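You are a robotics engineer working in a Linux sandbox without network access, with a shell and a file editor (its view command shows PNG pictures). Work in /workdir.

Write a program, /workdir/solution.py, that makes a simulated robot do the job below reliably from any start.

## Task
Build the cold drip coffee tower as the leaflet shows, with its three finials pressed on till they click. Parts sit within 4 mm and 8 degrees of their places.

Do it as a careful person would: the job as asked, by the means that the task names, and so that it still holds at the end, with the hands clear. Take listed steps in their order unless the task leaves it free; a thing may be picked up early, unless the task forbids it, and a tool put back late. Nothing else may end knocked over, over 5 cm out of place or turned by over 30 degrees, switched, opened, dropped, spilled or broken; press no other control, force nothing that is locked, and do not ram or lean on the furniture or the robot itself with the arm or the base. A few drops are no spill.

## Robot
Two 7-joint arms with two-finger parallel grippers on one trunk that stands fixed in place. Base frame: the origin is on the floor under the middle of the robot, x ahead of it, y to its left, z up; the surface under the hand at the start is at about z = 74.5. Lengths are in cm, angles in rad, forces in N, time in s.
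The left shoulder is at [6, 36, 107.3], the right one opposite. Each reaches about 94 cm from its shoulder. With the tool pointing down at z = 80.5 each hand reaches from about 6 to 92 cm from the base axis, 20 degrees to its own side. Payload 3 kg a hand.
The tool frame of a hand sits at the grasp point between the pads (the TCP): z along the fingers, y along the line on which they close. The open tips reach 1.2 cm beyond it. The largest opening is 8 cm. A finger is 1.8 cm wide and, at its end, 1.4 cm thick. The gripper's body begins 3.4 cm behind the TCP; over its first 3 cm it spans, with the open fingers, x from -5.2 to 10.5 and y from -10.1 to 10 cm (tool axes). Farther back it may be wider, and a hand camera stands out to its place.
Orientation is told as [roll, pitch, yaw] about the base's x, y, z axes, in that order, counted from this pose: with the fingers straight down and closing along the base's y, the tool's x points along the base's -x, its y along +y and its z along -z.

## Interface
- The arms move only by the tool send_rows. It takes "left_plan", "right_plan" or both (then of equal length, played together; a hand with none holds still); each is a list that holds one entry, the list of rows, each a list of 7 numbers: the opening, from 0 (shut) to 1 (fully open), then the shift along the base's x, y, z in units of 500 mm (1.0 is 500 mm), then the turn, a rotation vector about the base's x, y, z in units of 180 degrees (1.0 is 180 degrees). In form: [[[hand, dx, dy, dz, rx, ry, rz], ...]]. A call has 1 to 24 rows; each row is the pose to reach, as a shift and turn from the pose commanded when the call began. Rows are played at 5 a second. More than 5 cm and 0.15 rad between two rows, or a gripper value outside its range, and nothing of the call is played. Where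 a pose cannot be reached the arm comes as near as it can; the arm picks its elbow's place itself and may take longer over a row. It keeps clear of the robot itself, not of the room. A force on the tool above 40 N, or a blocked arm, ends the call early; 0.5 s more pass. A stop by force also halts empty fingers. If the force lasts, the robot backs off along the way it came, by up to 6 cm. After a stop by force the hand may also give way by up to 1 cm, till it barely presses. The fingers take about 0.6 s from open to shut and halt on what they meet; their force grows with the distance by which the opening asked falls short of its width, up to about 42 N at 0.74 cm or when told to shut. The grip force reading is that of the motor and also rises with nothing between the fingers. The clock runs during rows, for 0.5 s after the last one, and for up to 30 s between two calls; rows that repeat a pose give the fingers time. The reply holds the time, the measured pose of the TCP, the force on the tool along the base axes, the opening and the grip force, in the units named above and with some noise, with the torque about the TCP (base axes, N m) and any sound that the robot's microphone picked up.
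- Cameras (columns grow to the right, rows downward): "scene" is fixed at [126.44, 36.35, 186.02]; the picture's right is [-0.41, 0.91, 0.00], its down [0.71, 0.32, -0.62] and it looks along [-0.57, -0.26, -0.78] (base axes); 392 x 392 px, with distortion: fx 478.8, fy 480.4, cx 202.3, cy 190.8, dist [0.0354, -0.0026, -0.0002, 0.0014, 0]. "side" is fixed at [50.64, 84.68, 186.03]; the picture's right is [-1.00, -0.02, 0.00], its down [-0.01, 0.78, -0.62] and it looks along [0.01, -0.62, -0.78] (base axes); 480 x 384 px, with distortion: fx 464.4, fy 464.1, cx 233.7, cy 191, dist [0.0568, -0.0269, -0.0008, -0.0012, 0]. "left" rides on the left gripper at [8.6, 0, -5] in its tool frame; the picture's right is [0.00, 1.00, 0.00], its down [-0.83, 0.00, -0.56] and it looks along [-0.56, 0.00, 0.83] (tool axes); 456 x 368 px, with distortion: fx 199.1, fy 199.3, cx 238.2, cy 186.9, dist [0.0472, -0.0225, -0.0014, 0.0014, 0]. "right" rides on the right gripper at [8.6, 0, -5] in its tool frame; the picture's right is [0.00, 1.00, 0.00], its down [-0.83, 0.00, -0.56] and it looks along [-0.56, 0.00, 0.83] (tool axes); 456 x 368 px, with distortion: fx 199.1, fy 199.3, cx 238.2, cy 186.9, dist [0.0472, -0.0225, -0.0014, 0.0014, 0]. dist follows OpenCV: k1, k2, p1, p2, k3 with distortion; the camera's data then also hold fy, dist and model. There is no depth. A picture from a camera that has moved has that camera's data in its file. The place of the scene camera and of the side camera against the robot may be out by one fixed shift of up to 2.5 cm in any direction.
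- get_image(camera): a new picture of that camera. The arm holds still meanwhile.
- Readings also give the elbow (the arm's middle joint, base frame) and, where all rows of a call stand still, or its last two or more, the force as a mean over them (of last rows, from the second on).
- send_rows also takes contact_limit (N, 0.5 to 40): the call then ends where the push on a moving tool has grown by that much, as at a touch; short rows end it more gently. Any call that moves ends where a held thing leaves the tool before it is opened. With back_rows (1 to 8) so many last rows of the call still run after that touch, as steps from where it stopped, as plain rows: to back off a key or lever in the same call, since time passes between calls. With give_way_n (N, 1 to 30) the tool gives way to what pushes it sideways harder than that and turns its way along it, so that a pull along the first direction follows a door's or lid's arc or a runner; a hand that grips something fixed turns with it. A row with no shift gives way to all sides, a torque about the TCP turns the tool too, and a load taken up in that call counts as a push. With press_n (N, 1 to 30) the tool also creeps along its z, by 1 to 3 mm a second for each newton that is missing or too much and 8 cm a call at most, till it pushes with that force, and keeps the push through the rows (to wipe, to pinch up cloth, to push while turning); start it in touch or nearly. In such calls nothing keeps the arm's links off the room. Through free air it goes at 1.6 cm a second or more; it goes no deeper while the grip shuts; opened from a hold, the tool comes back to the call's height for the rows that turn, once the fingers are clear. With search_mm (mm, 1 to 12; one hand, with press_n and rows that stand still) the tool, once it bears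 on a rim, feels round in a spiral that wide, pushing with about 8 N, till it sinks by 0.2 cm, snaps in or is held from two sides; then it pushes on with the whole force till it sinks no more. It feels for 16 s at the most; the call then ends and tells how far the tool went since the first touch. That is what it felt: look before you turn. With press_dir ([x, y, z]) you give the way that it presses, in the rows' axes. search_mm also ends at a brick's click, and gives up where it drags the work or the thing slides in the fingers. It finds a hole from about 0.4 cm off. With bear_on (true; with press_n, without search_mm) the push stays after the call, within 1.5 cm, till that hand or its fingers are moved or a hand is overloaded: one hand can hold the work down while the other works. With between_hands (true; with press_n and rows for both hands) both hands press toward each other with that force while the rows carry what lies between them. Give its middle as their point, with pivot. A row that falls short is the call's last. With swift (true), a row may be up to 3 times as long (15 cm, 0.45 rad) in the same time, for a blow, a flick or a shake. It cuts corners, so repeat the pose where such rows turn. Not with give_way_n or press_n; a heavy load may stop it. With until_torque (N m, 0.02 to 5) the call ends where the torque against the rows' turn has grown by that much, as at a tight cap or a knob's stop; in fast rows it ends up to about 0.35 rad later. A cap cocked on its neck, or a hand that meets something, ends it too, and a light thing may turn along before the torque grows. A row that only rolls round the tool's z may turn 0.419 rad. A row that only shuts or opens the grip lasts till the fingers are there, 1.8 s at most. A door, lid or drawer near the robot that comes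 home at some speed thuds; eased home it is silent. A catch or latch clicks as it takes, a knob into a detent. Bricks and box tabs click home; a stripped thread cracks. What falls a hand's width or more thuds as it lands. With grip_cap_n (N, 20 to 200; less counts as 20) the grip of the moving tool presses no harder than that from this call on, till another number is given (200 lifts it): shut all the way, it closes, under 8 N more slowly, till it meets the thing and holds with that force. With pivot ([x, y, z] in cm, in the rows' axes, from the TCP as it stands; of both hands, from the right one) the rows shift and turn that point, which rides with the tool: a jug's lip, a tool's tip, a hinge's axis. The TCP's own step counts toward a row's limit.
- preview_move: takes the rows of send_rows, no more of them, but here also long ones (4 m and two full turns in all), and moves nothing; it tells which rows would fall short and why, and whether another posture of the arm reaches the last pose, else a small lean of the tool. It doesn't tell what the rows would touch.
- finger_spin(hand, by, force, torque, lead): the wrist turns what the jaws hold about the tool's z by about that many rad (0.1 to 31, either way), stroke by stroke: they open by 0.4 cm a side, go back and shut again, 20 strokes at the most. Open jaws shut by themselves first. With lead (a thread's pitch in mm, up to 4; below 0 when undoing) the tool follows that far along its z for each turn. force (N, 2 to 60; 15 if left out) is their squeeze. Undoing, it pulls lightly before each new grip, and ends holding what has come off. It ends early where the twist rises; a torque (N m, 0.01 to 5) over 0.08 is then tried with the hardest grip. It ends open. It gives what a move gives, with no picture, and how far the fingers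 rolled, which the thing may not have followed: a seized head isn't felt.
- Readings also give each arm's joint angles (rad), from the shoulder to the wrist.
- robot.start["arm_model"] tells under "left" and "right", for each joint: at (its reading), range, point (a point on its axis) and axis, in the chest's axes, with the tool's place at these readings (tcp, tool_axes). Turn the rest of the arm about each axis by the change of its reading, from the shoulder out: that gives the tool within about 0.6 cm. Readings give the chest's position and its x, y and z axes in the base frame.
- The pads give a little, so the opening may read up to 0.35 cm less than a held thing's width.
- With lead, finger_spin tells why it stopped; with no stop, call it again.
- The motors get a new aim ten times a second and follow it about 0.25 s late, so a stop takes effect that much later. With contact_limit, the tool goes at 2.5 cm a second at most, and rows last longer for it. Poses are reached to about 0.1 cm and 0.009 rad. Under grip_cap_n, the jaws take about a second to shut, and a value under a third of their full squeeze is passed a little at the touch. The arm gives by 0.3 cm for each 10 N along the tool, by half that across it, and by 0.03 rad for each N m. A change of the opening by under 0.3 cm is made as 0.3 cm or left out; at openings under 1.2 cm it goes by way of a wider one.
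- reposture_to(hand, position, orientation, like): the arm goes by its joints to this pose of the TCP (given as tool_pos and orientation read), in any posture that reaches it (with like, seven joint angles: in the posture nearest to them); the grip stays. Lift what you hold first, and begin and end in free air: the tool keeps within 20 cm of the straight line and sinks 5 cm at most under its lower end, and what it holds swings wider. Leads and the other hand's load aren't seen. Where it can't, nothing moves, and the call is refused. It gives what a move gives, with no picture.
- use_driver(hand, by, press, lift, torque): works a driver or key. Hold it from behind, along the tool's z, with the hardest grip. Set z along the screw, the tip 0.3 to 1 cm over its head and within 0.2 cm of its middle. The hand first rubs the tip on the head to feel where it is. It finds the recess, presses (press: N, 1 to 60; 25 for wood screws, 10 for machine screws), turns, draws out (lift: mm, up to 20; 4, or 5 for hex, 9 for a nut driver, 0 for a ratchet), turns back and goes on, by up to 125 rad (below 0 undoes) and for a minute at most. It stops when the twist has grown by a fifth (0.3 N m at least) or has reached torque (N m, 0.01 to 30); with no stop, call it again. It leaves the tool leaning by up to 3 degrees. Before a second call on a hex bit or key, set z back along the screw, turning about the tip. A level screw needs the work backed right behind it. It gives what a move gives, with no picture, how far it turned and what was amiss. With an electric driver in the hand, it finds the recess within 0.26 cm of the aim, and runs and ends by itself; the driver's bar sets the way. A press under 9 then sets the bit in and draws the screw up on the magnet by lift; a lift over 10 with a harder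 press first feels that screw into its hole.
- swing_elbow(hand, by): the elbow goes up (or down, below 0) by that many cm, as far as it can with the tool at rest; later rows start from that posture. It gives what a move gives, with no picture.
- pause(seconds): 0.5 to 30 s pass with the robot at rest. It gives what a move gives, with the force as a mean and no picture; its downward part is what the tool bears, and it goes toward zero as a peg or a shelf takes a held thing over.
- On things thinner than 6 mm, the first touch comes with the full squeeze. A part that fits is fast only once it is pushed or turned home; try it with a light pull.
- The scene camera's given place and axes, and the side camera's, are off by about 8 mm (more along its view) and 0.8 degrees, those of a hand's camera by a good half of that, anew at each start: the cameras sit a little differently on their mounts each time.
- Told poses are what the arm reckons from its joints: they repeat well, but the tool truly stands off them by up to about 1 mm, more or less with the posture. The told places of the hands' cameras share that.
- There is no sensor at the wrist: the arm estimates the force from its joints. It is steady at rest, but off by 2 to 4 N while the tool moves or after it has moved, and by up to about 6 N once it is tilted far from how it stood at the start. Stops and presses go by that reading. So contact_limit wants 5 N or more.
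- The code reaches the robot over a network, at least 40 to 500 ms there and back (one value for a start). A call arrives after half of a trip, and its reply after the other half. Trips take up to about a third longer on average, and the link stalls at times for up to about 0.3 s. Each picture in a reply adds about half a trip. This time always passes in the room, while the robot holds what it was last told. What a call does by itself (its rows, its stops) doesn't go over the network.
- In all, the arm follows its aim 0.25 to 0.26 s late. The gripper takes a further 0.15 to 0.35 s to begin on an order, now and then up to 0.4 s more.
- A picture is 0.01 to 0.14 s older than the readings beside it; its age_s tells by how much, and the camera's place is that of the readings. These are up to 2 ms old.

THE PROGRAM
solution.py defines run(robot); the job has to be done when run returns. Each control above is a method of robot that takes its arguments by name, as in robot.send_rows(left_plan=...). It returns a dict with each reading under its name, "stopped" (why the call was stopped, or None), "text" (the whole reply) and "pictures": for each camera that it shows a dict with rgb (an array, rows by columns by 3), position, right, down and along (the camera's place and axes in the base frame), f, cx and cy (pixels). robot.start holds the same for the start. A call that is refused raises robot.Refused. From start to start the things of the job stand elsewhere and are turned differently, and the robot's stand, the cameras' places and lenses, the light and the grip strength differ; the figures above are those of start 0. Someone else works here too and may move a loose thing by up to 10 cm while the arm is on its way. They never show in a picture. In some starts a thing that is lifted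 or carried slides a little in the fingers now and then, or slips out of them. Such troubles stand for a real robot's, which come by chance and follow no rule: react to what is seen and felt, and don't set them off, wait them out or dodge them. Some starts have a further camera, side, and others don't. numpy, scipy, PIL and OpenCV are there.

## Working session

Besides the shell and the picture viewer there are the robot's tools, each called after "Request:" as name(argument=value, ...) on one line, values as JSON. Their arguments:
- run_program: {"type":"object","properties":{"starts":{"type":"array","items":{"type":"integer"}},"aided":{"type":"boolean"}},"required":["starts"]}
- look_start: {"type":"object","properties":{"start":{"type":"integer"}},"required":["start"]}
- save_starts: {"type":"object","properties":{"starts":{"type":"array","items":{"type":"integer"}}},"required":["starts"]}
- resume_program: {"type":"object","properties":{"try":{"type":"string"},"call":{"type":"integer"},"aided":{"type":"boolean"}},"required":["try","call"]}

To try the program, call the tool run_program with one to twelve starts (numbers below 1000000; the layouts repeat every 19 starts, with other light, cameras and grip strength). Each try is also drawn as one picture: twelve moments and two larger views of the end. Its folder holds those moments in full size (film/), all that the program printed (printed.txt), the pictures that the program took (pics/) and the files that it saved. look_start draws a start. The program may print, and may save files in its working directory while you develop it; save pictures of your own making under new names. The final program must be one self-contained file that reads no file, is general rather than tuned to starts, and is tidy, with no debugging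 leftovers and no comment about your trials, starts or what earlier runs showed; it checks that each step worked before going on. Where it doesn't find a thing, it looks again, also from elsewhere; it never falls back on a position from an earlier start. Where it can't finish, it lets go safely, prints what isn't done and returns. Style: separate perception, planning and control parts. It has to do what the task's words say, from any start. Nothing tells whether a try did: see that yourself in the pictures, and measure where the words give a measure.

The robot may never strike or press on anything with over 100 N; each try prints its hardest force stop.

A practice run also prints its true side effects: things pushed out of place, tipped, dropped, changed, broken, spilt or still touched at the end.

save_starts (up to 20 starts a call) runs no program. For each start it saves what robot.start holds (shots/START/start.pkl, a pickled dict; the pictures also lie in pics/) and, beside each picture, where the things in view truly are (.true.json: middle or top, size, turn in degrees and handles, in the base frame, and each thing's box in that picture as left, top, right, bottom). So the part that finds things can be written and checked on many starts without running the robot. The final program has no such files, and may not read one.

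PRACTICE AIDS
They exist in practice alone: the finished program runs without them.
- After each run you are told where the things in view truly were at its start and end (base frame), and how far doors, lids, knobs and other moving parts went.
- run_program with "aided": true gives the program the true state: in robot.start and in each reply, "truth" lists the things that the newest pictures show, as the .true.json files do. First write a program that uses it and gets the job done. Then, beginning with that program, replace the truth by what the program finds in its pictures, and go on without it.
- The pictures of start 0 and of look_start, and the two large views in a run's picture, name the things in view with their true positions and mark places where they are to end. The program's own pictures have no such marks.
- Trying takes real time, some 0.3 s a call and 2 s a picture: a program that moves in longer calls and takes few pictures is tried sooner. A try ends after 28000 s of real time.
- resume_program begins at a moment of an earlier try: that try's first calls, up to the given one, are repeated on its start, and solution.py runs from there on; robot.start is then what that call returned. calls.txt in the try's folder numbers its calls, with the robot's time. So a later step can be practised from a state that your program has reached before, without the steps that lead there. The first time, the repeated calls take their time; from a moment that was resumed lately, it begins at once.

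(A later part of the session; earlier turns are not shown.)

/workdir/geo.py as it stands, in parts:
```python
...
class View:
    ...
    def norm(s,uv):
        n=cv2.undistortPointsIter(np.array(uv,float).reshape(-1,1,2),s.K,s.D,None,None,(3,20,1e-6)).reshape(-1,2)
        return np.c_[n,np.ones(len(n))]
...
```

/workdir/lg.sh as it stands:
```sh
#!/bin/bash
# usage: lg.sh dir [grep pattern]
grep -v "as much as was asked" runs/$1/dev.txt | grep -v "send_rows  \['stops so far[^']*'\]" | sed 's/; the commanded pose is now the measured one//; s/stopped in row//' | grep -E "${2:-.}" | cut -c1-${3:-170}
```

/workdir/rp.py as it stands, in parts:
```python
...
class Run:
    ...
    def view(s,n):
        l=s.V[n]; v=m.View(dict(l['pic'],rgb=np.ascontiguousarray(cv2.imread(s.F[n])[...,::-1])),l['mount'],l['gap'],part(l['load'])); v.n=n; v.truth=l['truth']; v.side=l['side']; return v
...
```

View /workdir/runs/014_start1/film.png

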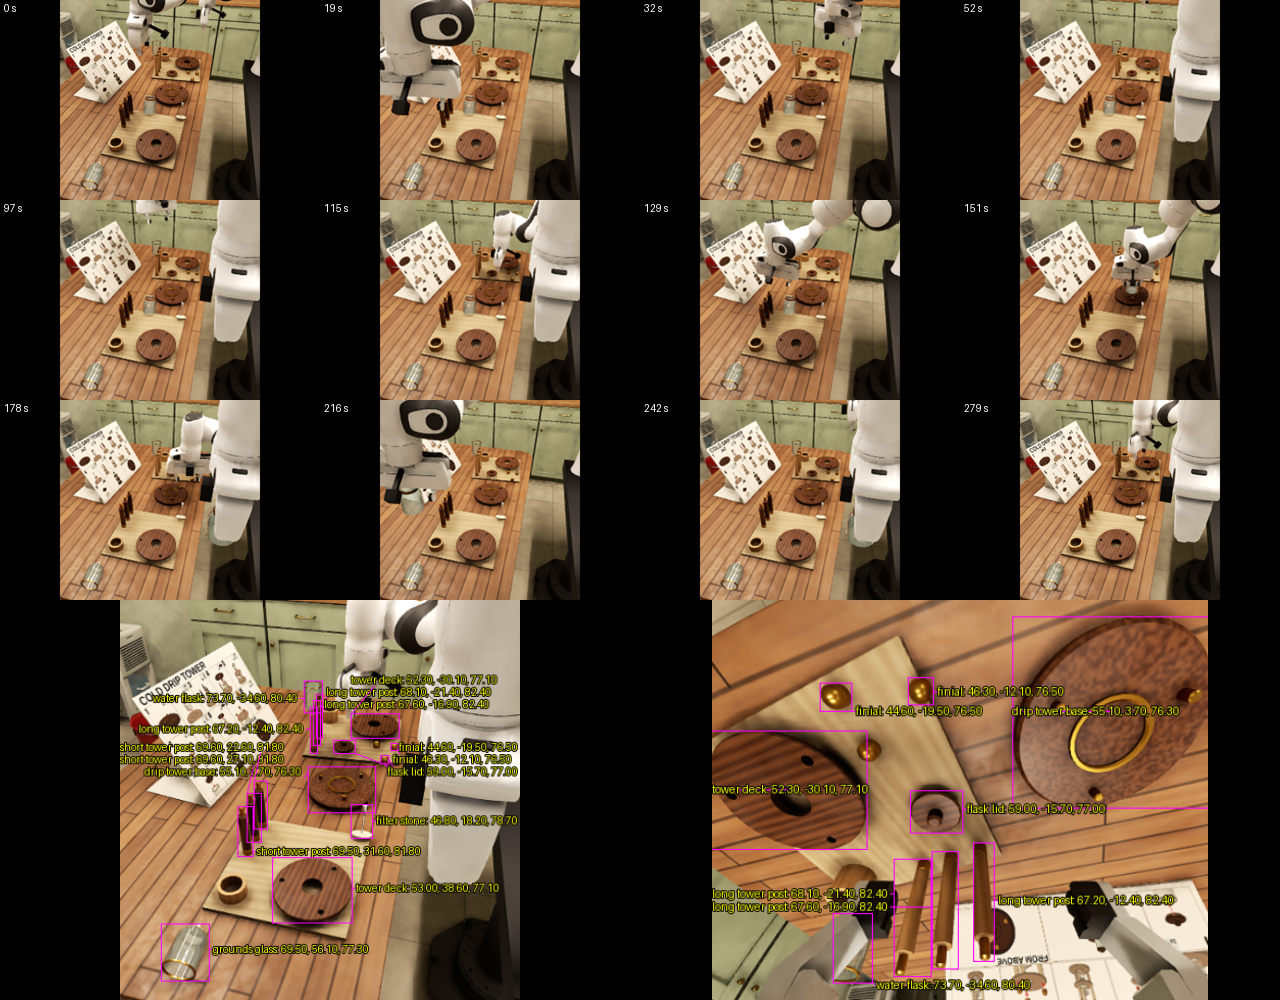

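```bash
cd /workdir; python - <<'E'
from rp import *
R=Run('014_start1')
ims=[]
for n in (28,32,33,34,37,45):
    v=R.view(n); l=R.V[n]; t=[t for t in l['truth'] if 'carafe' in t['name']]
    print(n,l['gap'],v.tool[:3,3],[(x['centre'],x['tilt']) for x in t]); ims.append(np.ascontiguousarray(v.rgb[...,::-1]))
cv2.imwrite('v/a.png',np.vstack([np.hstack(ims[:3]),np.hstack(ims[3:])]))
E
```

```text
28 7.6 [62.02 18.43 79.79] [([61.8, 18.6, 79.0], 20)]
32 5.97 [54.91  3.68 82.4 ] [([54.7, 3.6, 81.7], 1)]
33 7.57 [55.06  3.73 87.56] [([55.6, 3.8, 86.9], 1)]
34 7.57 [60.68  0.33 86.86] [([60.5, 1.0, 86.2], 1)]
37 8.0 [46.63  6.79 88.38] [([32.8, 57.7, 111.3], 1)]
45 7.96 [ 61.5   42.42 108.04] [([61.3, 43.4, 107.3], 9)]
```

View /workdir/v/a.png

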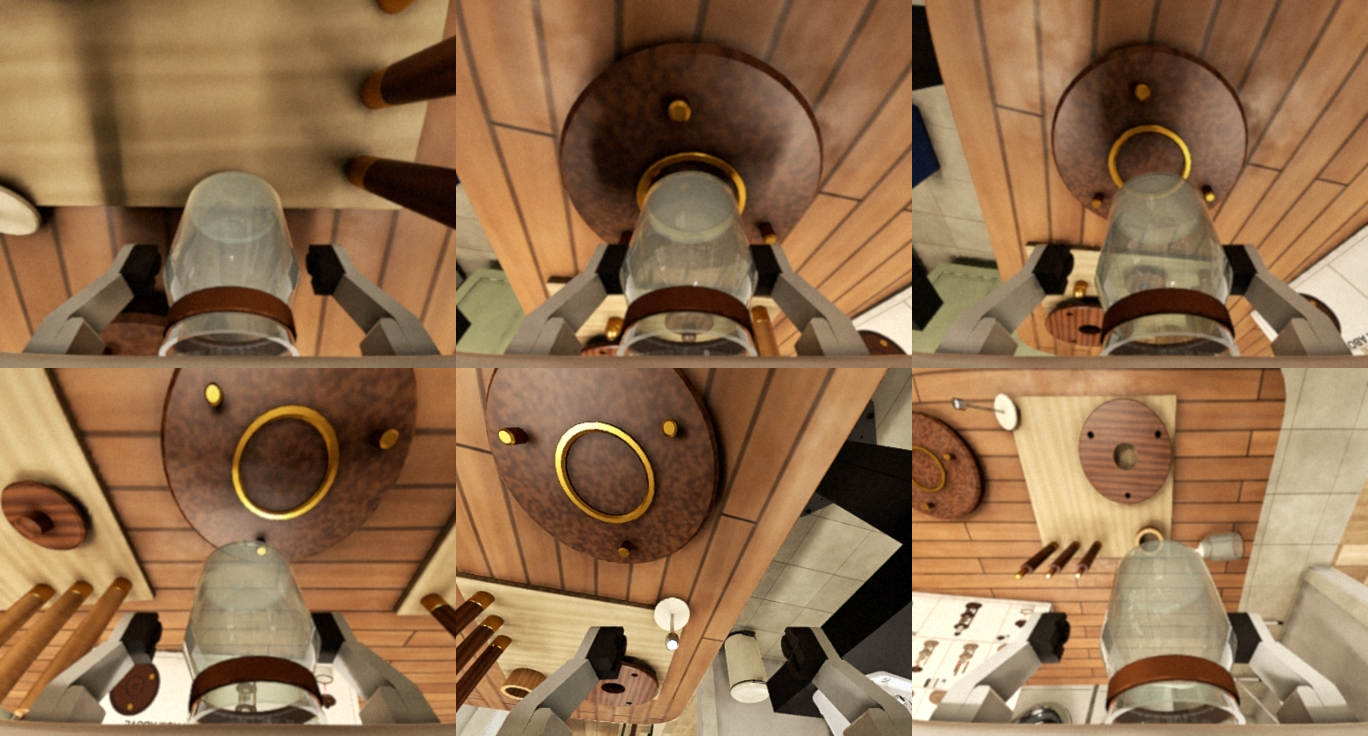

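```bash
cd /workdir; sed -n '93,100p' runs/014_start1/calls.txt; cat > solution.py <<'E'
import numpy as np
def run(robot):
    def S(rows,**k):
        r=robot.send_rows(left_plan=[rows],**k); return r
    def T(tag,r):
        g=robot.get_image(camera='left'); t=g['truth']; t=t['things'] if isinstance(t,dict) else t
        print(tag,r['left_tool_pos'],'F',r['left_force'],'gap',r['left_finger_gap'],'gf',r['left_gripper_force'],[(x['name'][-6:],x['centre'],x['tilt'],x['yaw']) for x in t if 'carafe' in x['name'] or 'base' in x['name']],r['stopped'])
    T('start',robot.start)
    for o in (0.79,0.85,0.95,1.0):
        T(o,S([[o,0,0,0,0,0,0]]*3))
    T('up1',S([[1,0,0,.004,0,0,0]]*2))
    T('tw',S([[1,0,0,0,0,0,.04],[1,0,0,0,0,0,.08],[1,0,0,0,0,0,.08]]))
    T('up',S([[1,0,0,.02*k,0,0,0] for k in range(1,5)]))
E
```

```text
93 135.4 s send_rows
94 135.4 s get_image
95 139.2 s send_rows
96 139.2 s get_image
97 141.0 s send_rows
98 142.8 s send_rows
99 143.0 s preview_move
100 145.1 s send_rows
```

Request:
resume_program(try="014_start1", call=111, aided=true)

```text
start 1: the program ran to its end; ended at 164 s after 15 calls; force stops 0; side effects: dt carafe is still touched; picture: runs/015_start1/film.png
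truly, at the start (base frame, cm): drip tower base middle [54.8, 3.6, 76.3], turned -102.0 degrees; drip carafe middle [61.8, 18.6, 79.0], turned 179.0 degrees; short tower post middle [69.5, 31.6, 81.8], turned -89.0 degrees; long tower post middle [67.2, -12.4, 82.4], turned -85.0 degrees; short tower post middle [69.6, 27.1, 81.8], turned -89.0 degrees; long tower post middle [67.6, -16.9, 82.4], turned -85.0 degrees; short tower post middle [69.6, 22.6, 81.8], turned -89.0 degrees; long tower post middle [68.1, -21.4, 82.4], turned -85.0 degrees; tower deck middle [53.0, 38.6, 77.1], turned -89.0 degrees; tower deck middle [52.3, -30.1, 77.1], turned -85.0 degrees; grounds glass middle [69.5, 56.1, 77.3], turned -173.0 degrees; filter stone middle [46.8, 18.2, 78.7], turned -141.0 degrees; water flask middle [73.7, -34.6, 80.4], turned 88.0 degrees; flask lid middle [59.0, -15.7, 77.0], turned -85.0 degrees; finial middle [46.3, -12.1, 76.5], turned 38.0 degrees; finial middle [44.6, -19.5, 76.5], turned -107.0 degrees
truly, at the end (base frame, cm): drip tower base middle [55.5, 3.8, 76.3], turned -102.0 degrees; drip carafe middle [55.7, 4.1, 84.7], turned -154.0 degrees; short tower post middle [69.5, 31.6, 81.8], turned -89.0 degrees; long tower post middle [67.2, -12.4, 82.4], turned -85.0 degrees; short tower post middle [69.6, 27.1, 81.8], turned -89.0 degrees; long tower post middle [67.6, -16.9, 82.4], turned -85.0 degrees; short tower post middle [69.6, 22.6, 81.8], turned -89.0 degrees; long tower post middle [68.1, -21.4, 82.4], turned -85.0 degrees; tower deck middle [53.0, 38.6, 77.1], turned -89.0 degrees; tower deck middle [52.3, -30.1, 77.1], turned -85.0 degrees; grounds glass middle [69.5, 56.1, 77.3], turned -173.0 degrees; filter stone middle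 [46.8, 18.2, 78.7], turned -141.0 degrees; water flask middle [73.7, -34.6, 80.4], turned 88.0 degrees; flask lid middle [59.0, -15.7, 77.0], turned -85.0 degrees; finial middle [46.3, -12.1, 76.5], turned 38.0 degrees; finial middle [44.6, -19.5, 76.5], turned -107.0 degrees
start [54.86, 3.67, 81.16] F [-0.5, -0.2, 1.7] gap 5.97 gf 40.5 [('r base', [54.8, 3.6, 76.3], 0, -102.0), ('carafe', [54.8, 3.6, 80.5], 0, -169.0)] stopped in row 8 (left hand): the force on the tool changed by as much as was asked; the commanded pose now lies on the row's line, as far along as the tool got
0.79 [54.86, 3.67, 81.11] F [-0.7, -0.5, 0.2] gap 6.36 gf 0.0 [('r base', [54.8, 3.6, 76.3], 0, -102.0), ('carafe', [55.0, 3.7, 80.5], 1, -169.0)] None
0.85 [54.83, 3.66, 81.11] F [-2.3, -0.7, 0.9] gap 6.75 gf 0.0 [('r base', [54.8, 3.6, 76.3], 0, -102.0), ('carafe', [55.2, 3.7, 80.6], 2, -169.0)] None
0.95 [54.76, 3.62, 81.13] F [-3.1, -1.7, 1.5] gap 7.6 gf 0.1 [('r base', [55.1, 3.7, 76.3], 0, -102.0), ('carafe', [55.5, 3.7, 80.6], 3, -169.0)] None
1.0 [54.8, 3.62, 81.14] F [-3.5, -1.8, 1.4] gap 7.96 gf 0.1 [('r base', [55.3, 3.7, 76.3], 0, -103.0), ('carafe', [55.7, 3.8, 80.7], 3, -169.0)] None
up1 [54.84, 3.65, 81.34] F [-2.4, -1.3, -0.7] gap 8.0 gf 0.0 [('r base', [55.4, 3.8, 76.3], 0, -103.0), ('carafe', [55.8, 3.8, 80.8], 2, -169.0)] None
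tw [54.81, 3.64, 81.3] F [-0.8, -1.5, 0.2] gap 8.0 gf 0.0 [('r base', [55.4, 3.8, 76.3], 0, -103.0), ('carafe', [55.7, 4.1, 80.8], 2, -154.0)] None
up [54.85, 3.74, 85.31] F [0.0, 0.4, 0.0] gap 8.0 gf 0.1 [('r base', [55.5, 3.8, 76.3], 0, -102.0), ('carafe', [55.7, 4.1, 84.7], 1, -154.0)] None
```

```bash
cd /workdir; cat > solution.py <<'E'
import numpy as np
def run(robot):
    def S(rows,**k):
        r=robot.send_rows(left_plan=[rows],**k); return r
    def T(tag,r):
        g=robot.get_image(camera='left'); t=g['truth']; t=t['things'] if isinstance(t,dict) else t
        print(tag,r['left_tool_pos'],'F',r['left_force'],'gap',r['left_finger_gap'],'gf',r['left_gripper_force'],[(x['centre'],x['tilt'],x['yaw']) for x in t if 'carafe' in x['name']],(r['stopped'] or '')[:70])
    T('open',S([[.85,0,0,0,0,0,0]]*3))
    for i in range(6): T('down',S([[.85,0,0,-.002,0,0,0]]*2))
    T('open',S([[1,0,0,0,0,0,0]]*3))
    T('up',S([[1,0,0,.02*k,0,0,0] for k in range(1,5)]))
E
```

```text
(no output)
```

Request:
resume_program(try="014_start1", call=111, aided=true)

```text
start 1: the program ran to its end; ended at 167 s after 18 calls; force stops 0; side effects: dt carafe is still touched; picture: runs/016_start1/film.png
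truly, at the start (base frame, cm): drip tower base middle [54.8, 3.6, 76.3], turned -102.0 degrees; drip carafe middle [61.8, 18.6, 79.0], turned 179.0 degrees; short tower post middle [69.5, 31.6, 81.8], turned -89.0 degrees; long tower post middle [67.2, -12.4, 82.4], turned -85.0 degrees; short tower post middle [69.6, 27.1, 81.8], turned -89.0 degrees; long tower post middle [67.6, -16.9, 82.4], turned -85.0 degrees; short tower post middle [69.6, 22.6, 81.8], turned -89.0 degrees; long tower post middle [68.1, -21.4, 82.4], turned -85.0 degrees; tower deck middle [53.0, 38.6, 77.1], turned -89.0 degrees; tower deck middle [52.3, -30.1, 77.1], turned -85.0 degrees; grounds glass middle [69.5, 56.1, 77.3], turned -173.0 degrees; filter stone middle [46.8, 18.2, 78.7], turned -141.0 degrees; water flask middle [73.7, -34.6, 80.4], turned 88.0 degrees; flask lid middle [59.0, -15.7, 77.0], turned -85.0 degrees; finial middle [46.3, -12.1, 76.5], turned 38.0 degrees; finial middle [44.6, -19.5, 76.5], turned -107.0 degrees
truly, at the end (base frame, cm): drip tower base middle [55.4, 3.8, 76.3], turned -102.0 degrees; drip carafe middle [55.8, 3.9, 83.9], turned -169.0 degrees; short tower post middle [69.5, 31.6, 81.8], turned -89.0 degrees; long tower post middle [67.2, -12.4, 82.4], turned -85.0 degrees; short tower post middle [69.6, 27.1, 81.8], turned -89.0 degrees; long tower post middle [67.6, -16.9, 82.4], turned -85.0 degrees; short tower post middle [69.6, 22.6, 81.8], turned -89.0 degrees; long tower post middle [68.1, -21.4, 82.4], turned -85.0 degrees; tower deck middle [53.0, 38.6, 77.1], turned -89.0 degrees; tower deck middle [52.3, -30.1, 77.1], turned -85.0 degrees; grounds glass middle [69.5, 56.1, 77.3], turned -173.0 degrees; filter stone middle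 [46.8, 18.2, 78.7], turned -141.0 degrees; water flask middle [73.7, -34.6, 80.4], turned 88.0 degrees; flask lid middle [59.0, -15.7, 77.0], turned -85.0 degrees; finial middle [46.3, -12.1, 76.5], turned 38.0 degrees; finial middle [44.6, -19.5, 76.5], turned -107.0 degrees
open [54.83, 3.65, 81.13] F [-2.2, -1.4, 0.2] gap 6.75 gf 0.0 [([55.2, 3.7, 80.6], 2, -169.0)] 
down [54.81, 3.64, 81.11] F [-2.1, -0.7, 2.8] gap 6.75 gf 0.0 [([55.1, 3.7, 80.6], 2, -169.0)] 
down [54.87, 3.65, 81.08] F [-2.9, -0.6, 5.5] gap 6.75 gf 0.1 [([55.2, 3.7, 80.6], 2, -169.0)] 
down [54.86, 3.65, 81.08] F [-3.0, -0.5, 5.5] gap 6.75 gf 0.1 [([55.2, 3.7, 80.6], 2, -169.0)] 
down [54.87, 3.64, 81.07] F [-3.1, 0.1, 7.5] gap 6.75 gf 0.1 [([55.2, 3.7, 80.6], 2, -169.0)] 
down [54.9, 3.63, 81.06] F [-3.5, 0.2, 9.3] gap 6.75 gf 0.0 [([55.2, 3.7, 80.6], 3, -168.0)] 
down [54.89, 3.64, 81.06] F [-4.5, -0.5, 11.1] gap 6.75 gf 0.1 [([55.2, 3.7, 80.6], 3, -169.0)] 
open [54.75, 3.6, 81.09] F [-2.1, -2.6, 0.6] gap 7.96 gf 0.1 [([55.7, 3.8, 80.6], 2, -169.0)] 
up [54.86, 3.7, 84.51] F [-1.2, -1.4, -1.1] gap 8.0 gf 0.0 [([55.8, 3.9, 83.9], 1, -169.0)]
```

```bash
cd /workdir; cat > solution.py <<'E'
import numpy as np
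def run(robot):
    def S(rows,**k):
        r=robot.send_rows(left_plan=[rows],**k); return r
    def T(tag,r):
        g=robot.get_image(camera='left'); t=g['truth']; t=t['things'] if isinstance(t,dict) else t
        print(tag,'gap',r['left_finger_gap'],'gf',r['left_gripper_force'],[(x['centre'],x['tilt'],x['yaw']) for x in t if 'carafe' in x['name']],(r['stopped'] or '')[:70])
    for cap in (20,25,30,36,200,200):
        T('shut %d'%cap,S([[0,0,0,0,0,0,0]],grip_cap_n=cap))
        S([[0,0,0,.02*k,0,0,0] for k in (1,2,3,4,4,3,2,1,0,0)])
        T('  open',S([[.95,0,0,0,0,0,0]]*4))
E
```

```text
(no output)
```

Request:
resume_program(try="014_start1", call=96, aided=true)

```text
start 1: the program ran to its end; ended at 176 s after 30 calls; force stops 1, the hardest at 40 N; side effects: none; picture: runs/017_start1/film.png
truly, at the start (base frame, cm): drip tower base middle [54.8, 3.6, 76.3], turned -102.0 degrees; drip carafe middle [61.8, 18.6, 79.0], turned 179.0 degrees; short tower post middle [69.5, 31.6, 81.8], turned -89.0 degrees; long tower post middle [67.2, -12.4, 82.4], turned -85.0 degrees; short tower post middle [69.6, 27.1, 81.8], turned -89.0 degrees; long tower post middle [67.6, -16.9, 82.4], turned -85.0 degrees; short tower post middle [69.6, 22.6, 81.8], turned -89.0 degrees; long tower post middle [68.1, -21.4, 82.4], turned -85.0 degrees; tower deck middle [53.0, 38.6, 77.1], turned -89.0 degrees; tower deck middle [52.3, -30.1, 77.1], turned -85.0 degrees; grounds glass middle [69.5, 56.1, 77.3], turned -173.0 degrees; filter stone middle [46.8, 18.2, 78.7], turned -141.0 degrees; water flask middle [73.7, -34.6, 80.4], turned 88.0 degrees; flask lid middle [59.0, -15.7, 77.0], turned -85.0 degrees; finial middle [46.3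, -12.1, 76.5], turned 38.0 degrees; finial middle [44.6, -19.5, 76.5], turned -107.0 degrees
truly, at the end (base frame, cm): drip tower base middle [54.8, 3.6, 76.3], turned -102.0 degrees; drip carafe middle [61.8, 18.5, 79.0], turned -178.0 degrees; short tower post middle [69.6, 31.6, 81.8], turned -89.0 degrees; long tower post middle [67.2, -12.4, 82.4], turned -85.0 degrees; short tower post middle [69.6, 27.1, 81.8], turned -89.0 degrees; long tower post middle [67.6, -16.9, 82.4], turned -85.0 degrees; short tower post middle [69.6, 22.6, 81.8], turned -89.0 degrees; long tower post middle [68.1, -21.4, 82.4], turned -85.0 degrees; tower deck middle [53.0, 38.6, 77.1], turned -89.0 degrees; tower deck middle [52.3, -30.1, 77.1], turned -85.0 degrees; grounds glass middle [69.5, 56.1, 77.3], turned -173.0 degrees; filter stone middle [46.8, 18.2, 78.7], turned -141.0 degrees; water flask middle [73.7, -34.6, 80.4], turned 88.0 degrees; flask lid middle [59.0, -15.7, 77.0], turned -85.0 degrees; finial middle [46.3, -12.1, 76.5], turned 38.0 degrees; finial middle [44.6, -19.5, 76.5], turned -107.0 degrees
shut 20 gap 6.01 gf 19.9 [([61.8, 18.6, 79.0], 20, 179.0)] 
  open gap 7.6 gf 0.0 [([62.6, 18.6, 79.1], 20, 179.0)] 
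shut 25 gap 6.01 gf 24.6 [([61.8, 18.6, 79.1], 20, 179.0)] 
  open gap 7.6 gf 0.0 [([62.6, 18.6, 79.1], 20, 179.0)] 
shut 30 gap 6.01 gf 28.1 [([61.8, 18.6, 79.0], 20, 179.0)] 
  open gap 7.6 gf 0.0 [([62.6, 18.6, 79.0], 20, 179.0)] 
shut 36 gap 6.01 gf 36.2 [([61.8, 18.5, 79.0], 19, -178.0)] 
  open gap 7.6 gf 0.0 [([61.8, 18.5, 79.0], 19, -178.0)] 
shut 200 gap 6.01 gf 40.1 [([61.8, 18.5, 79.0], 19, -178.0)] 
  open gap 7.6 gf 0.0 [([61.8, 18.5, 79.0], 19, -178.0)] 
shut 200 gap 5.97 gf 39.5 [([61.8, 18.5, 79.0], 19, -178.0)] 
  open gap 7.57 gf 0.1 [([61.8, 18.5, 79.0], 19, -178.0)]
```

```bash
cd /workdir; for k in carafe "grounds glass" flask; do echo $k; for d in runs/01[0-4]_*; do grep -A6 "PICK $k" $d/dev.txt | grep -E "PICK $k|  gap" | awk '/PICK/{s=$NF} /  gap/{printf "%s(sl%s) ",$5,s}'; done; echo; done; python - <<'E'
from rp import *
R=Run('014_start1')
ims=[]
for n in (28,32,33,45):
    v=R.view(n); ims.append(cv2.resize(np.ascontiguousarray(v.rgb[220:340,260:380,::-1]),None,fx=2.8,fy=2.8,interpolation=cv2.INTER_CUBIC))
cv2.imwrite('v/a.png',np.hstack(ims))
E
```

```text
carafe
5.97(sl15) 5.94(sl0) 5.93(sl0) 5.96(sl0) 5.9(sl0) 5.97(sl0) 5.93(sl0) 5.78(sl0) 5.93(sl0) 5.88(sl0) 5.96(sl0) 5.96(sl0) 5.95(sl0) 5.94(sl0) 5.92(sl0) 5.84(sl0) 5.94(sl15) 5.94(sl0) 5.92(sl0) 5.89(sl0) 5.83(sl0) 5.95(sl0) 5.97(sl0) 5.97(sl15) 5.92(sl0) 5.84(sl0) 5.96(sl0) 5.87(sl0) 5.91(sl0) 5.88(sl0) 5.93(sl0) 
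grounds glass
5.59(sl0) 5.47(sl45) 5.45(sl30) 5.51(sl90) 5.54(sl60) 5.59(sl0) 5.47(sl45) 5.45(sl45) 5.44(sl90) 5.54(sl60) 5.59(sl60) 5.47(sl30) 5.51(sl90) 5.56(sl60) 5.49(sl75) 5.49(sl60) 5.57(sl0) 5.46(sl105) 5.55(sl60) 5.47(sl0) 5.42(sl90) 5.54(sl60) 5.5(sl90) 5.57(sl60) 5.41(sl60) 5.59(sl0) 5.47(sl0) 5.58(sl0) 5.47(sl45) 5.4(sl0) 5.48(sl90) 5.4(sl60) 5.51(sl90) 5.51(sl75) 
flask
5.81(sl45) 5.85(sl45) 5.85(sl105) 5.9(sl60) 5.93(sl0) 5.85(sl105) 5.96(sl60) 5.91(sl0) 5.88(sl0) 5.81(sl75) 5.92(sl0) 5.91(sl0) 5.97(sl0) 5.9(sl90) 5.76(sl90) 5.99(sl0) 5.85(sl0) 6.0(sl0) 
```

View /workdir/v/a.png

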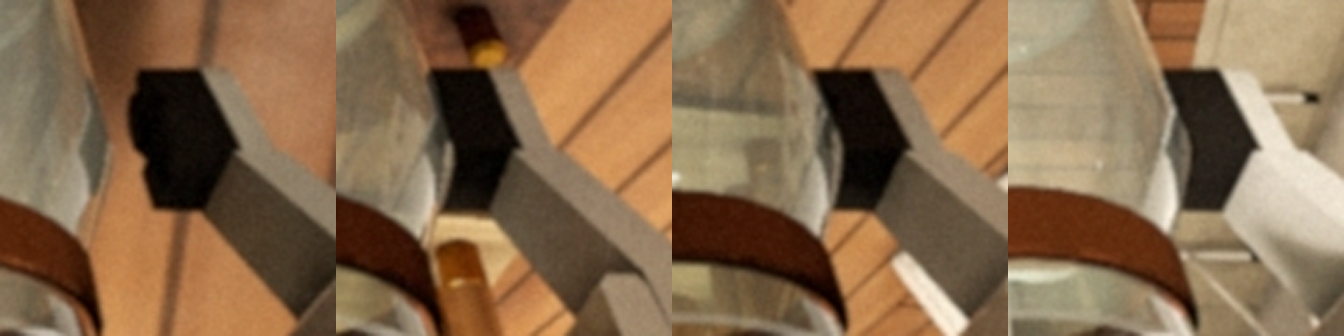

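```bash
cd /workdir; cat > xp.py <<'E'
import numpy as np
def run(robot):
    def S(rows,**k):
        r=robot.send_rows(left_plan=[rows],**k); return r
    def T(tag,r):
        g=robot.get_image(camera='left'); t=g['truth']; t=t['things'] if isinstance(t,dict) else t
        c=[x for x in t if 'carafe' in x['name']][0]
        print(tag,'z',r['left_tool_pos'][2],'F',r['left_force'],'gap',r['left_finger_gap'],c['centre'],c['tilt'],c['yaw'],(r['stopped'] or '')[:50]); return c['centre']
    def stuck():
        a=T(' shut',S([[0,0,0,0,0,0,0]])); b=T(' open',S([[.85,0,0,0,0,0,0]]*3)); return abs(a[0]-b[0])>.25
E
cat xp.py - > solution.py <<'E'
    for i in range(3):
        if not stuck(): return
    S([[0,0,0,0,0,0,0]])
    T('press closed',S([[0,0,0,0,0,0,0]]*8,press_n=25))
    T('twist',S([[0,0,0,0,0,0,a/180] for a in (3,6,9,9,6,3,0,-3,-6,-9,-9,-6,-3,0,0)],press_n=25))
    T('up',S([[0,0,0,.002,0,0,0]]*3))
    if not stuck(): return
    T('press open',S([[.85,0,0,0,0,0,0]]*12,press_n=28))
    T('up',S([[.85,0,0,.002,0,0,0]]*3))
    stuck()
E
```

```text
(no output)
```

Request:
resume_program(try="014_start1", call=111, aided=true)

```text
start 1: the program ran to its end; ended at 184 s after 31 calls; force stops 0; side effects: dt carafe is still touched; picture: runs/018_start1/film.png
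truly, at the start (base frame, cm): drip tower base middle [54.8, 3.6, 76.3], turned -102.0 degrees; drip carafe middle [61.8, 18.6, 79.0], turned 179.0 degrees; short tower post middle [69.5, 31.6, 81.8], turned -89.0 degrees; long tower post middle [67.2, -12.4, 82.4], turned -85.0 degrees; short tower post middle [69.6, 27.1, 81.8], turned -89.0 degrees; long tower post middle [67.6, -16.9, 82.4], turned -85.0 degrees; short tower post middle [69.6, 22.6, 81.8], turned -89.0 degrees; long tower post middle [68.1, -21.4, 82.4], turned -85.0 degrees; tower deck middle [53.0, 38.6, 77.1], turned -89.0 degrees; tower deck middle [52.3, -30.1, 77.1], turned -85.0 degrees; grounds glass middle [69.5, 56.1, 77.3], turned -173.0 degrees; filter stone middle [46.8, 18.2, 78.7], turned -141.0 degrees; water flask middle [73.7, -34.6, 80.4], turned 88.0 degrees; flask lid middle [59.0, -15.7, 77.0], turned -85.0 degrees; finial middle [46.3, -12.1, 76.5], turned 38.0 degrees; finial middle [44.6, -19.5, 76.5], turned -107.0 degrees
truly, at the end (base frame, cm): drip tower base middle [55.2, 3.6, 76.3], turned -101.0 degrees; drip carafe middle [55.4, 3.6, 80.5], turned -169.0 degrees; short tower post middle [69.5, 31.6, 81.8], turned -89.0 degrees; long tower post middle [67.2, -12.4, 82.4], turned -85.0 degrees; short tower post middle [69.6, 27.1, 81.8], turned -89.0 degrees; long tower post middle [67.6, -16.9, 82.4], turned -85.0 degrees; short tower post middle [69.6, 22.6, 81.8], turned -89.0 degrees; long tower post middle [68.1, -21.4, 82.4], turned -85.0 degrees; tower deck middle [53.0, 38.6, 77.1], turned -89.0 degrees; tower deck middle [52.3, -30.1, 77.1], turned -85.0 degrees; grounds glass middle [69.5, 56.1, 77.3], turned -173.0 degrees; filter stone middle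 [46.8, 18.2, 78.7], turned -141.0 degrees; water flask middle [73.7, -34.6, 80.4], turned 88.0 degrees; flask lid middle [59.0, -15.7, 77.0], turned -85.0 degrees; finial middle [46.3, -12.1, 76.5], turned 38.0 degrees; finial middle [44.6, -19.5, 76.5], turned -107.0 degrees
 shut z 81.16 F [-0.5, -0.4, 1.3] gap 5.97 [54.8, 3.6, 80.5] 0 -169.0 
 open z 81.13 F [-1.9, -1.2, 0.4] gap 6.75 [55.2, 3.7, 80.6] 2 -169.0 
 shut z 81.12 F [-0.7, -0.5, 0.9] gap 5.97 [54.9, 3.6, 80.6] 1 -169.0 
 open z 81.12 F [-2.1, -1.0, 0.5] gap 6.75 [55.2, 3.7, 80.6] 2 -169.0 
 shut z 81.12 F [-1.3, -0.3, 0.9] gap 5.97 [54.8, 3.6, 80.6] 1 -169.0 
 open z 81.12 F [-2.7, -0.9, 0.7] gap 6.75 [55.2, 3.7, 80.6] 2 -169.0 
press closed z 81.08 F [-11.0, 4.5, 26.0] gap 5.97 [54.9, 3.5, 80.5] 0 -168.0 
twist z 81.06 F [-5.4, 2.2, 22.4] gap 5.97 [54.9, 3.5, 80.5] 0 -169.0 
up z 81.06 F [-6.4, 2.8, 21.6] gap 5.97 [54.9, 3.5, 80.5] 0 -169.0 
 shut z 81.06 F [-6.7, 2.8, 22.1] gap 5.97 [54.9, 3.5, 80.5] 0 -169.0 
 open z 81.07 F [-3.7, 1.0, 1.2] gap 6.75 [55.2, 3.6, 80.6] 2 -169.0 
press open z 81.06 F [-14.7, 7.9, 29.3] gap 6.75 [55.2, 3.5, 80.6] 2 -169.0 
up z 81.06 F [-13.7, 7.3, 27.0] gap 6.75 [55.2, 3.5, 80.6] 2 -169.0 
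 shut z 81.09 F [-8.9, 7.8, 25.9] gap 5.97 [55.1, 3.5, 80.5] 0 -169.0 
 open z 81.08 F [-2.3, -0.1, 0.6] gap 6.75 [55.4, 3.6, 80.5] 1 -169.0
```

```bash
cd /workdir; ls runs | tail -5; cat runs/017_start1/calls.txt | sed -n '97,130p' | tr '\n' ';' | cut -c1-900
cat xp.py - > solution.py <<'E'
    def cyc(tag,steps,**k):
        for g in steps: r=S([[g/8,0,0,0,0,0,0]],**k)
        a=T(tag,r); b=T(' open',S([[.95,0,0,0,0,0,0]]*4)); return np.linalg.norm(np.subtract(a,b))>.45
    if cyc('slow',(6.6,6.2,5.9)): return
    if cyc('slow2',(6.6,6.2,5.9,5.5,0)): return
    if cyc('fast',(0,)): return
    if cyc('fast',(0,)): return
E
```

```text
014_start9
015_start1
016_start1
017_start1
018_start1
97 140.8 s send_rows;98 140.8 s get_image;99 143.4 s send_rows;100 145.2 s send_rows;101 145.2 s get_image;102 147.0 s send_rows;103 147.0 s get_image;104 149.7 s send_rows;105 151.4 s send_rows;106 151.5 s get_image;107 153.1 s send_rows;108 153.1 s get_image;109 155.7 s send_rows;110 157.4 s send_rows;111 157.5 s get_image;112 159.0 s send_rows;113 159.1 s get_image;114 161.7 s send_rows;115 163.4 s send_rows;116 163.4 s get_image;117 165.1 s send_rows;118 165.2 s get_image;119 167.8 s send_rows;120 169.5 s send_rows;121 169.5 s get_image;122 171.4 s send_rows;123 171.4 s get_image;124 174.0 s send_rows;125 175.6 s send_rows;126 175.6 s get_image;
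```

Request:
resume_program(try="014_start1", call=96, aided=true)

```text
start 1: the program ran to its end; ended at 160 s after 22 calls; force stops 0; side effects: none; picture: runs/019_start1/film.png
truly, at the start (base frame, cm): drip tower base middle [54.8, 3.6, 76.3], turned -102.0 degrees; drip carafe middle [61.8, 18.6, 79.0], turned 179.0 degrees; short tower post middle [69.5, 31.6, 81.8], turned -89.0 degrees; long tower post middle [67.2, -12.4, 82.4], turned -85.0 degrees; short tower post middle [69.6, 27.1, 81.8], turned -89.0 degrees; long tower post middle [67.6, -16.9, 82.4], turned -85.0 degrees; short tower post middle [69.6, 22.6, 81.8], turned -89.0 degrees; long tower post middle [68.1, -21.4, 82.4], turned -85.0 degrees; tower deck middle [53.0, 38.6, 77.1], turned -89.0 degrees; tower deck middle [52.3, -30.1, 77.1], turned -85.0 degrees; grounds glass middle [69.5, 56.1, 77.3], turned -173.0 degrees; filter stone middle [46.8, 18.2, 78.7], turned -141.0 degrees; water flask middle [73.7, -34.6, 80.4], turned 88.0 degrees; flask lid middle [59.0, -15.7, 77.0], turned -85.0 degrees; finial middle [46.3, -12.1, 76.5], turned 38.0 degrees; finial middle [44.6, -19.5, 76.5], turned -107.0 degrees
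truly, at the end (base frame, cm): drip tower base middle [54.8, 3.6, 76.3], turned -102.0 degrees; drip carafe middle [61.8, 18.6, 79.0], turned 179.0 degrees; short tower post middle [69.5, 31.6, 81.8], turned -89.0 degrees; long tower post middle [67.2, -12.4, 82.4], turned -85.0 degrees; short tower post middle [69.6, 27.1, 81.8], turned -89.0 degrees; long tower post middle [67.6, -16.9, 82.4], turned -85.0 degrees; short tower post middle [69.6, 22.6, 81.8], turned -89.0 degrees; long tower post middle [68.1, -21.4, 82.4], turned -85.0 degrees; tower deck middle [53.0, 38.6, 77.1], turned -89.0 degrees; tower deck middle [52.3, -30.1, 77.1], turned -85.0 degrees; grounds glass middle [69.5, 56.1, 77.3], turned -173.0 degrees; filter stone middle [46.8, 18.2, 78.7], turned -141.0 degrees; water flask middle [73.7, -34.6, 80.4], turned 88.0 degrees; flask lid middle [59.0, -15.7, 77.0], turned -85.0 degrees; finial middle [46.3, -12.1, 76.5], turned 38.0 degrees; finial middle [44.6, -19.5, 76.5], turned -107.0 degrees
slow z 79.64 F [1.0, 1.1, 0.7] gap 6.01 [61.8, 18.6, 79.0] 20 179.0 
 open z 79.64 F [0.8, 1.0, 0.5] gap 7.6 [61.8, 18.6, 79.0] 20 179.0 
slow2 z 79.64 F [0.9, 0.9, 0.5] gap 6.01 [61.8, 18.6, 79.0] 20 179.0 
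 open z 79.64 F [0.9, 0.9, 0.5] gap 7.6 [61.8, 18.6, 79.0] 20 179.0 
fast z 79.64 F [1.0, 1.1, 0.6] gap 5.97 [61.8, 18.6, 79.0] 20 179.0 
 open z 79.64 F [0.8, 1.2, 0.5] gap 7.57 [61.8, 18.6, 79.0] 20 179.0 
fast z 79.64 F [1.0, 1.3, 0.6] gap 5.97 [61.8, 18.6, 79.0] 20 179.0 
 open z 79.64 F [0.8, 1.2, 0.5] gap 7.57 [61.8, 18.6, 79.0] 20 179.0
```

```bash
cd /workdir; cat xp.py - > solution.py <<'E'
    def cyc(tag,steps,lift=False,**k):
        for g in steps: r=S([[g/8,0,0,0,0,0,0]],**k)
        if lift: r=S([[0,0,0,.02*k,0,0,0] for k in (1,2,3,4,4,3,2,1,.3,0,0)])
        a=T(tag,r); b=T(' open',S([[.95,0,0,0,0,0,0]]*4)); return np.linalg.norm(np.subtract(a,b))>.45
    if cyc('fast',(0,)): return
    for i in range(3):
        if cyc('fast lift',(0,),True): return
E
```

```text
(no output)
```

Request:
resume_program(try="014_start1", call=96, aided=true)

```text
start 1: the program ran to its end; ended at 143 s after 4 calls; force stops 0; side effects: dt carafe is still touched; picture: runs/020_start1/film.png
truly, at the start (base frame, cm): drip tower base middle [54.8, 3.6, 76.3], turned -102.0 degrees; drip carafe middle [61.8, 18.6, 79.0], turned 179.0 degrees; short tower post middle [69.5, 31.6, 81.8], turned -89.0 degrees; long tower post middle [67.2, -12.4, 82.4], turned -85.0 degrees; short tower post middle [69.6, 27.1, 81.8], turned -89.0 degrees; long tower post middle [67.6, -16.9, 82.4], turned -85.0 degrees; short tower post middle [69.6, 22.6, 81.8], turned -89.0 degrees; long tower post middle [68.1, -21.4, 82.4], turned -85.0 degrees; tower deck middle [53.0, 38.6, 77.1], turned -89.0 degrees; tower deck middle [52.3, -30.1, 77.1], turned -85.0 degrees; grounds glass middle [69.5, 56.1, 77.3], turned -173.0 degrees; filter stone middle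 [46.8, 18.2, 78.7], turned -141.0 degrees; water flask middle [73.7, -34.6, 80.4], turned 88.0 degrees; flask lid middle [59.0, -15.7, 77.0], turned -85.0 degrees; finial middle [46.3, -12.1, 76.5], turned 38.0 degrees; finial middle [44.6, -19.5, 76.5], turned -107.0 degrees
truly, at the end (base frame, cm): drip tower base middle [54.8, 3.6, 76.3], turned -102.0 degrees; drip carafe middle [62.6, 18.6, 79.1], turned 180.0 degrees; short tower post middle [69.5, 31.6, 81.8], turned -89.0 degrees; long tower post middle [67.2, -12.4, 82.4], turned -85.0 degrees; short tower post middle [69.6, 27.1, 81.8], turned -89.0 degrees; long tower post middle [67.6, -16.9, 82.4], turned -85.0 degrees; short tower post middle [69.6, 22.6, 81.8], turned -89.0 degrees; long tower post middle [68.1, -21.4, 82.4], turned -85.0 degrees; tower deck middle [53.0, 38.6, 77.1], turned -89.0 degrees; tower deck middle [52.3, -30.1, 77.1], turned -85.0 degrees; grounds glass middle [69.5, 56.1, 77.3], turned -173.0 degrees; filter stone middle [46.8, 18.2, 78.7], turned -141.0 degrees; water flask middle [73.7, -34.6, 80.4], turned 88.0 degrees; flask lid middle [59.0, -15.7, 77.0], turned -85.0 degrees; finial middle [46.3, -12.1, 76.5], turned 38.0 degrees; finial middle [44.6, -19.5, 76.5], turned -107.0 degrees
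fast z 79.64 F [1.2, 1.2, 0.8] gap 5.97 [61.8, 18.6, 79.0] 20 179.0 
 open z 79.64 F [1.6, 1.2, 0.6] gap 7.57 [62.6, 18.6, 79.1] 20 180.0
```

```bash
cd /workdir; cat > solution.py <<'E'
import numpy as np
def run(robot):
    S=lambda rows,**k: robot.send_rows(left_plan=[rows],**k)
    def C():
        t=robot.get_image(camera='left')['truth']; t=t['things'] if isinstance(t,dict) else t
        return np.array([x for x in t if 'carafe' in x['name']][0]['centre'])
    g=np.random.default_rng(0)
    for tag,steps,n in (('slow',(7.2,6.8,6.4,6.0,5.6,0),24),('fast',(0,),24)):
        out=[]
        for i in range(n):
            t0=S([[.95,0,0,0,0,0,0]])['time_s']
            r=S([[s/8,0,0,0,0,0,0] for s in steps]); a=C(); S([[.95,0,0,0,0,0,0]]); b=C()
            out.append((round(r['time_s']-t0,1),r['left_finger_gap'],round(float(np.linalg.norm(a-b)),1)))
            if out[-1][2]>.45: print(tag,'STUCK',out); return
            S([[.95,(-1)**i*g.uniform(.1,.25)/50,0,0,0,0,0]]*2)
        print(tag,out[:3],max(o[2] for o in out),b)
E
```

```text
(no output)
```

Request:
resume_program(try="014_start1", call=96, aided=true)

```text
start 1: the program ran to its end; ended at 252 s after 131 calls; force stops 0; side effects: dt carafe is still touched; picture: runs/021_start1/film.png
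truly, at the start (base frame, cm): drip tower base middle [54.8, 3.6, 76.3], turned -102.0 degrees; drip carafe middle [61.8, 18.6, 79.0], turned 179.0 degrees; short tower post middle [69.5, 31.6, 81.8], turned -89.0 degrees; long tower post middle [67.2, -12.4, 82.4], turned -85.0 degrees; short tower post middle [69.6, 27.1, 81.8], turned -89.0 degrees; long tower post middle [67.6, -16.9, 82.4], turned -85.0 degrees; short tower post middle [69.6, 22.6, 81.8], turned -89.0 degrees; long tower post middle [68.1, -21.4, 82.4], turned -85.0 degrees; tower deck middle [53.0, 38.6, 77.1], turned -89.0 degrees; tower deck middle [52.3, -30.1, 77.1], turned -85.0 degrees; grounds glass middle [69.5, 56.1, 77.3], turned -173.0 degrees; filter stone middle [46.8, 18.2, 78.7], turned -141.0 degrees; water flask middle [73.7, -34.6, 80.4], turned 88.0 degrees; flask lid middle [59.0, -15.7, 77.0], turned -85.0 degrees; finial middle [46.3, -12.1, 76.5], turned 38.0 degrees; finial middle [44.6, -19.5, 76.5], turned -107.0 degrees
truly, at the end (base frame, cm): drip tower base middle [54.8, 3.6, 76.3], turned -102.0 degrees; drip carafe middle [63.1, 18.3, 79.1], turned 172.0 degrees; short tower post middle [69.6, 31.6, 81.8], turned -89.0 degrees; long tower post middle [67.2, -12.4, 82.4], turned -85.0 degrees; short tower post middle [69.6, 27.1, 81.8], turned -89.0 degrees; long tower post middle [67.6, -16.9, 82.4], turned -85.0 degrees; short tower post middle [69.6, 22.6, 81.8], turned -89.0 degrees; long tower post middle [68.1, -21.4, 82.4], turned -85.0 degrees; tower deck middle [53.0, 38.6, 77.1], turned -89.0 degrees; tower deck middle [52.3, -30.1, 77.1], turned -85.0 degrees; grounds glass middle [69.5, 56.1, 77.3], turned -173.0 degrees; filter stone middle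 [46.8, 18.2, 78.7], turned -141.0 degrees; water flask middle [73.7, -34.6, 80.4], turned 88.0 degrees; flask lid middle [59.0, -15.7, 77.0], turned -85.0 degrees; finial middle [46.3, -12.1, 76.5], turned 38.0 degrees; finial middle [44.6, -19.5, 76.5], turned -107.0 degrees
slow STUCK [(1.8, 5.97, 0.0), (1.9, 6.01, 0.0), (1.7, 5.97, 0.0), (2.0, 5.97, 0.0), (1.9, 5.97, 0.0), (1.9, 5.97, 0.0), (2.0, 5.97, 0.0), (2.0, 5.97, 0.0), (2.6, 5.97, 0.1), (2.5, 5.93, 0.0), (2.4, 5.97, 0.0), (2.0, 5.93, 0.0), (2.6, 5.93, 0.0), (2.2, 5.97, 0.1), (2.5, 5.93, 0.0), (2.2, 5.93, 0.1), (2.5, 5.93, 0.0), (2.7, 5.89, 0.0), (2.4, 5.89, 0.0), (2.6, 5.89, 0.0), (2.2, 5.89, 0.0), (1.9, 5.85, 0.8)]
```

```bash
cd /workdir; ./lg.sh 014_start18 "DROP|MISHAP|search_|inspect long|PICK long|confirm|NOWAY" 190 | sed -n '/DROP long/,$p' | head -40
```

```text
560s c388 p114 DROP long post [44.17  5.04 93.1 ]
562s c389 p114 MISHAP the long post slipped out of the left hand
579s c403 p118 search_near long post ['[65.19 -9.13 82.31] err[ 0.09 -0.03 -0.09] t0.1/0 s0.60', '[ 64.67 -13.62  82.49] err[-0.03 -0.02  0.09] t0.2/0 s0.59']
656s c461 p136 search_table {}
672s c468 p138 inspect long post 2 [ 64.65 -13.62  82.44] err[-0.05 -0.02  0.04] t0.0/0 s0.50 moved 0.1
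679s c472 p139   confirm [ 64.65 -13.62  82.43] err[-0.05 -0.02  0.03] t0.0/0 s0.50
679s c472 p139 PICK long post right c2.6 seat lean 0 slant 0
683s c474 p140   confirm [ 64.64 -13.62  82.44] err[-0.06 -0.02  0.04] t0.0/0 s0.50
727s c503 p148 inspect long post 2 NONE 
727s c503 p148 MISHAP the long post is not where it was
742s c517 p152 search_near long post ['[65.19 -9.13 82.31] err[ 0.09 -0.03 -0.09] t0.1/0 s0.60', '[46.13 11.07 94.88] err[ 0.03 -0.03 -0.12] t0.0/0 s0.54']
818s c574 p170 search_table {}
838s c582 p172 inspect long post 2 [65.1  -9.   82.51] err[-0.    0.1   0.11] t0.0/0 s0.76 moved 0.3
844s c586 p173   confirm [65.12 -9.02 82.48] err[0.02 0.08 0.08] t0.0/0 s0.76
844s c586 p173 PICK long post left c2.3 seat lean 0 slant 0
848s c588 p174   confirm [65.11 -9.02 82.47] err[0.01 0.08 0.07] t0.0/0 s0.76
893s c618 p182 inspect long post 2 NONE 
893s c618 p182 MISHAP the long post is not where it was
908s c632 p186 search_near long post ['[46.05 11.17 94.99] err[-0.05  0.07  0.09] t0.0/0 s0.54', '[47.25 21.9  94.99] err[-0.05  0.2   0.09] t0.0/0 s0.48']
987s c691 p204 search_table {}
1005s c699 p206 inspect long post 2 [37.26  1.08 77.07] err[ 0.76 -0.62  1.07] t104.6/95 s0.35 moved 2.7
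1012s c703 p207   confirm [37.28  1.05 77.06] err[ 0.78 -0.65  1.06] t104.4/95 s0.35
1012s c703 p207 PICK long post left c8.6 seat lean 44 slant 60
1016s c705 p208   confirm [37.29  1.04 77.07] err[ 0.79 -0.66  1.07] t104.5/95 s0.35
1018s c706 p208 MISHAP the fingers closed to 0.0 cm on the long post
1037s c717 p210 inspect long post 2 NONE 
1037s c717 p210 MISHAP the long post is not where it was
1054s c731 p214 search_near long post ['[46.05 11.17 94.99] err[-0.05  0.07  0.09] t0.0/0 s0.54', '[47.25 21.9  94.99] err[-0.05  0.2   0.09] t0.0/0 s0.48', '[35.97  1.07 78.57] err[-0.43 -0
1072s c740 p216 inspect long post 2 [35.9   1.11 78.66] err[-0.5  -0.49  2.66] t65.9/95 s0.36 moved 0.1
1076s c743 p217   confirm [35.9  1.1 78.7] err[-0.5 -0.5  2.7] t66.2/95 s0.36
1076s c743 p217 PICK long post left c4.8 seat lean 32 slant 45
1081s c746 p218 MISHAP the long post has shifted
1099s c756 p220 inspect long post 2 [35.93  0.98 78.59] err[-0.47 -0.62  2.59] t67.2/95 s0.43 moved 0.2
1110s c761 p221 MISHAP the long post has shifted
1128s c770 p223 inspect long post 2 [35.91  1.14 78.14] err[-0.49 -0.46  2.14] t72.2/95 s0.41 moved 0.5
1135s c773 p224   confirm [35.95  1.13 78.08] err[-0.45 -0.47  2.08] t71.9/95 s0.41
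1135s c773 p224 PICK long post right c6.4 seat lean 30 slant 60
1140s c776 p225 MISHAP the long post has shifted
1159s c786 p227 inspect long post 2 NONE 
1159s c786 p227 MISHAP the long post is not where it was
```

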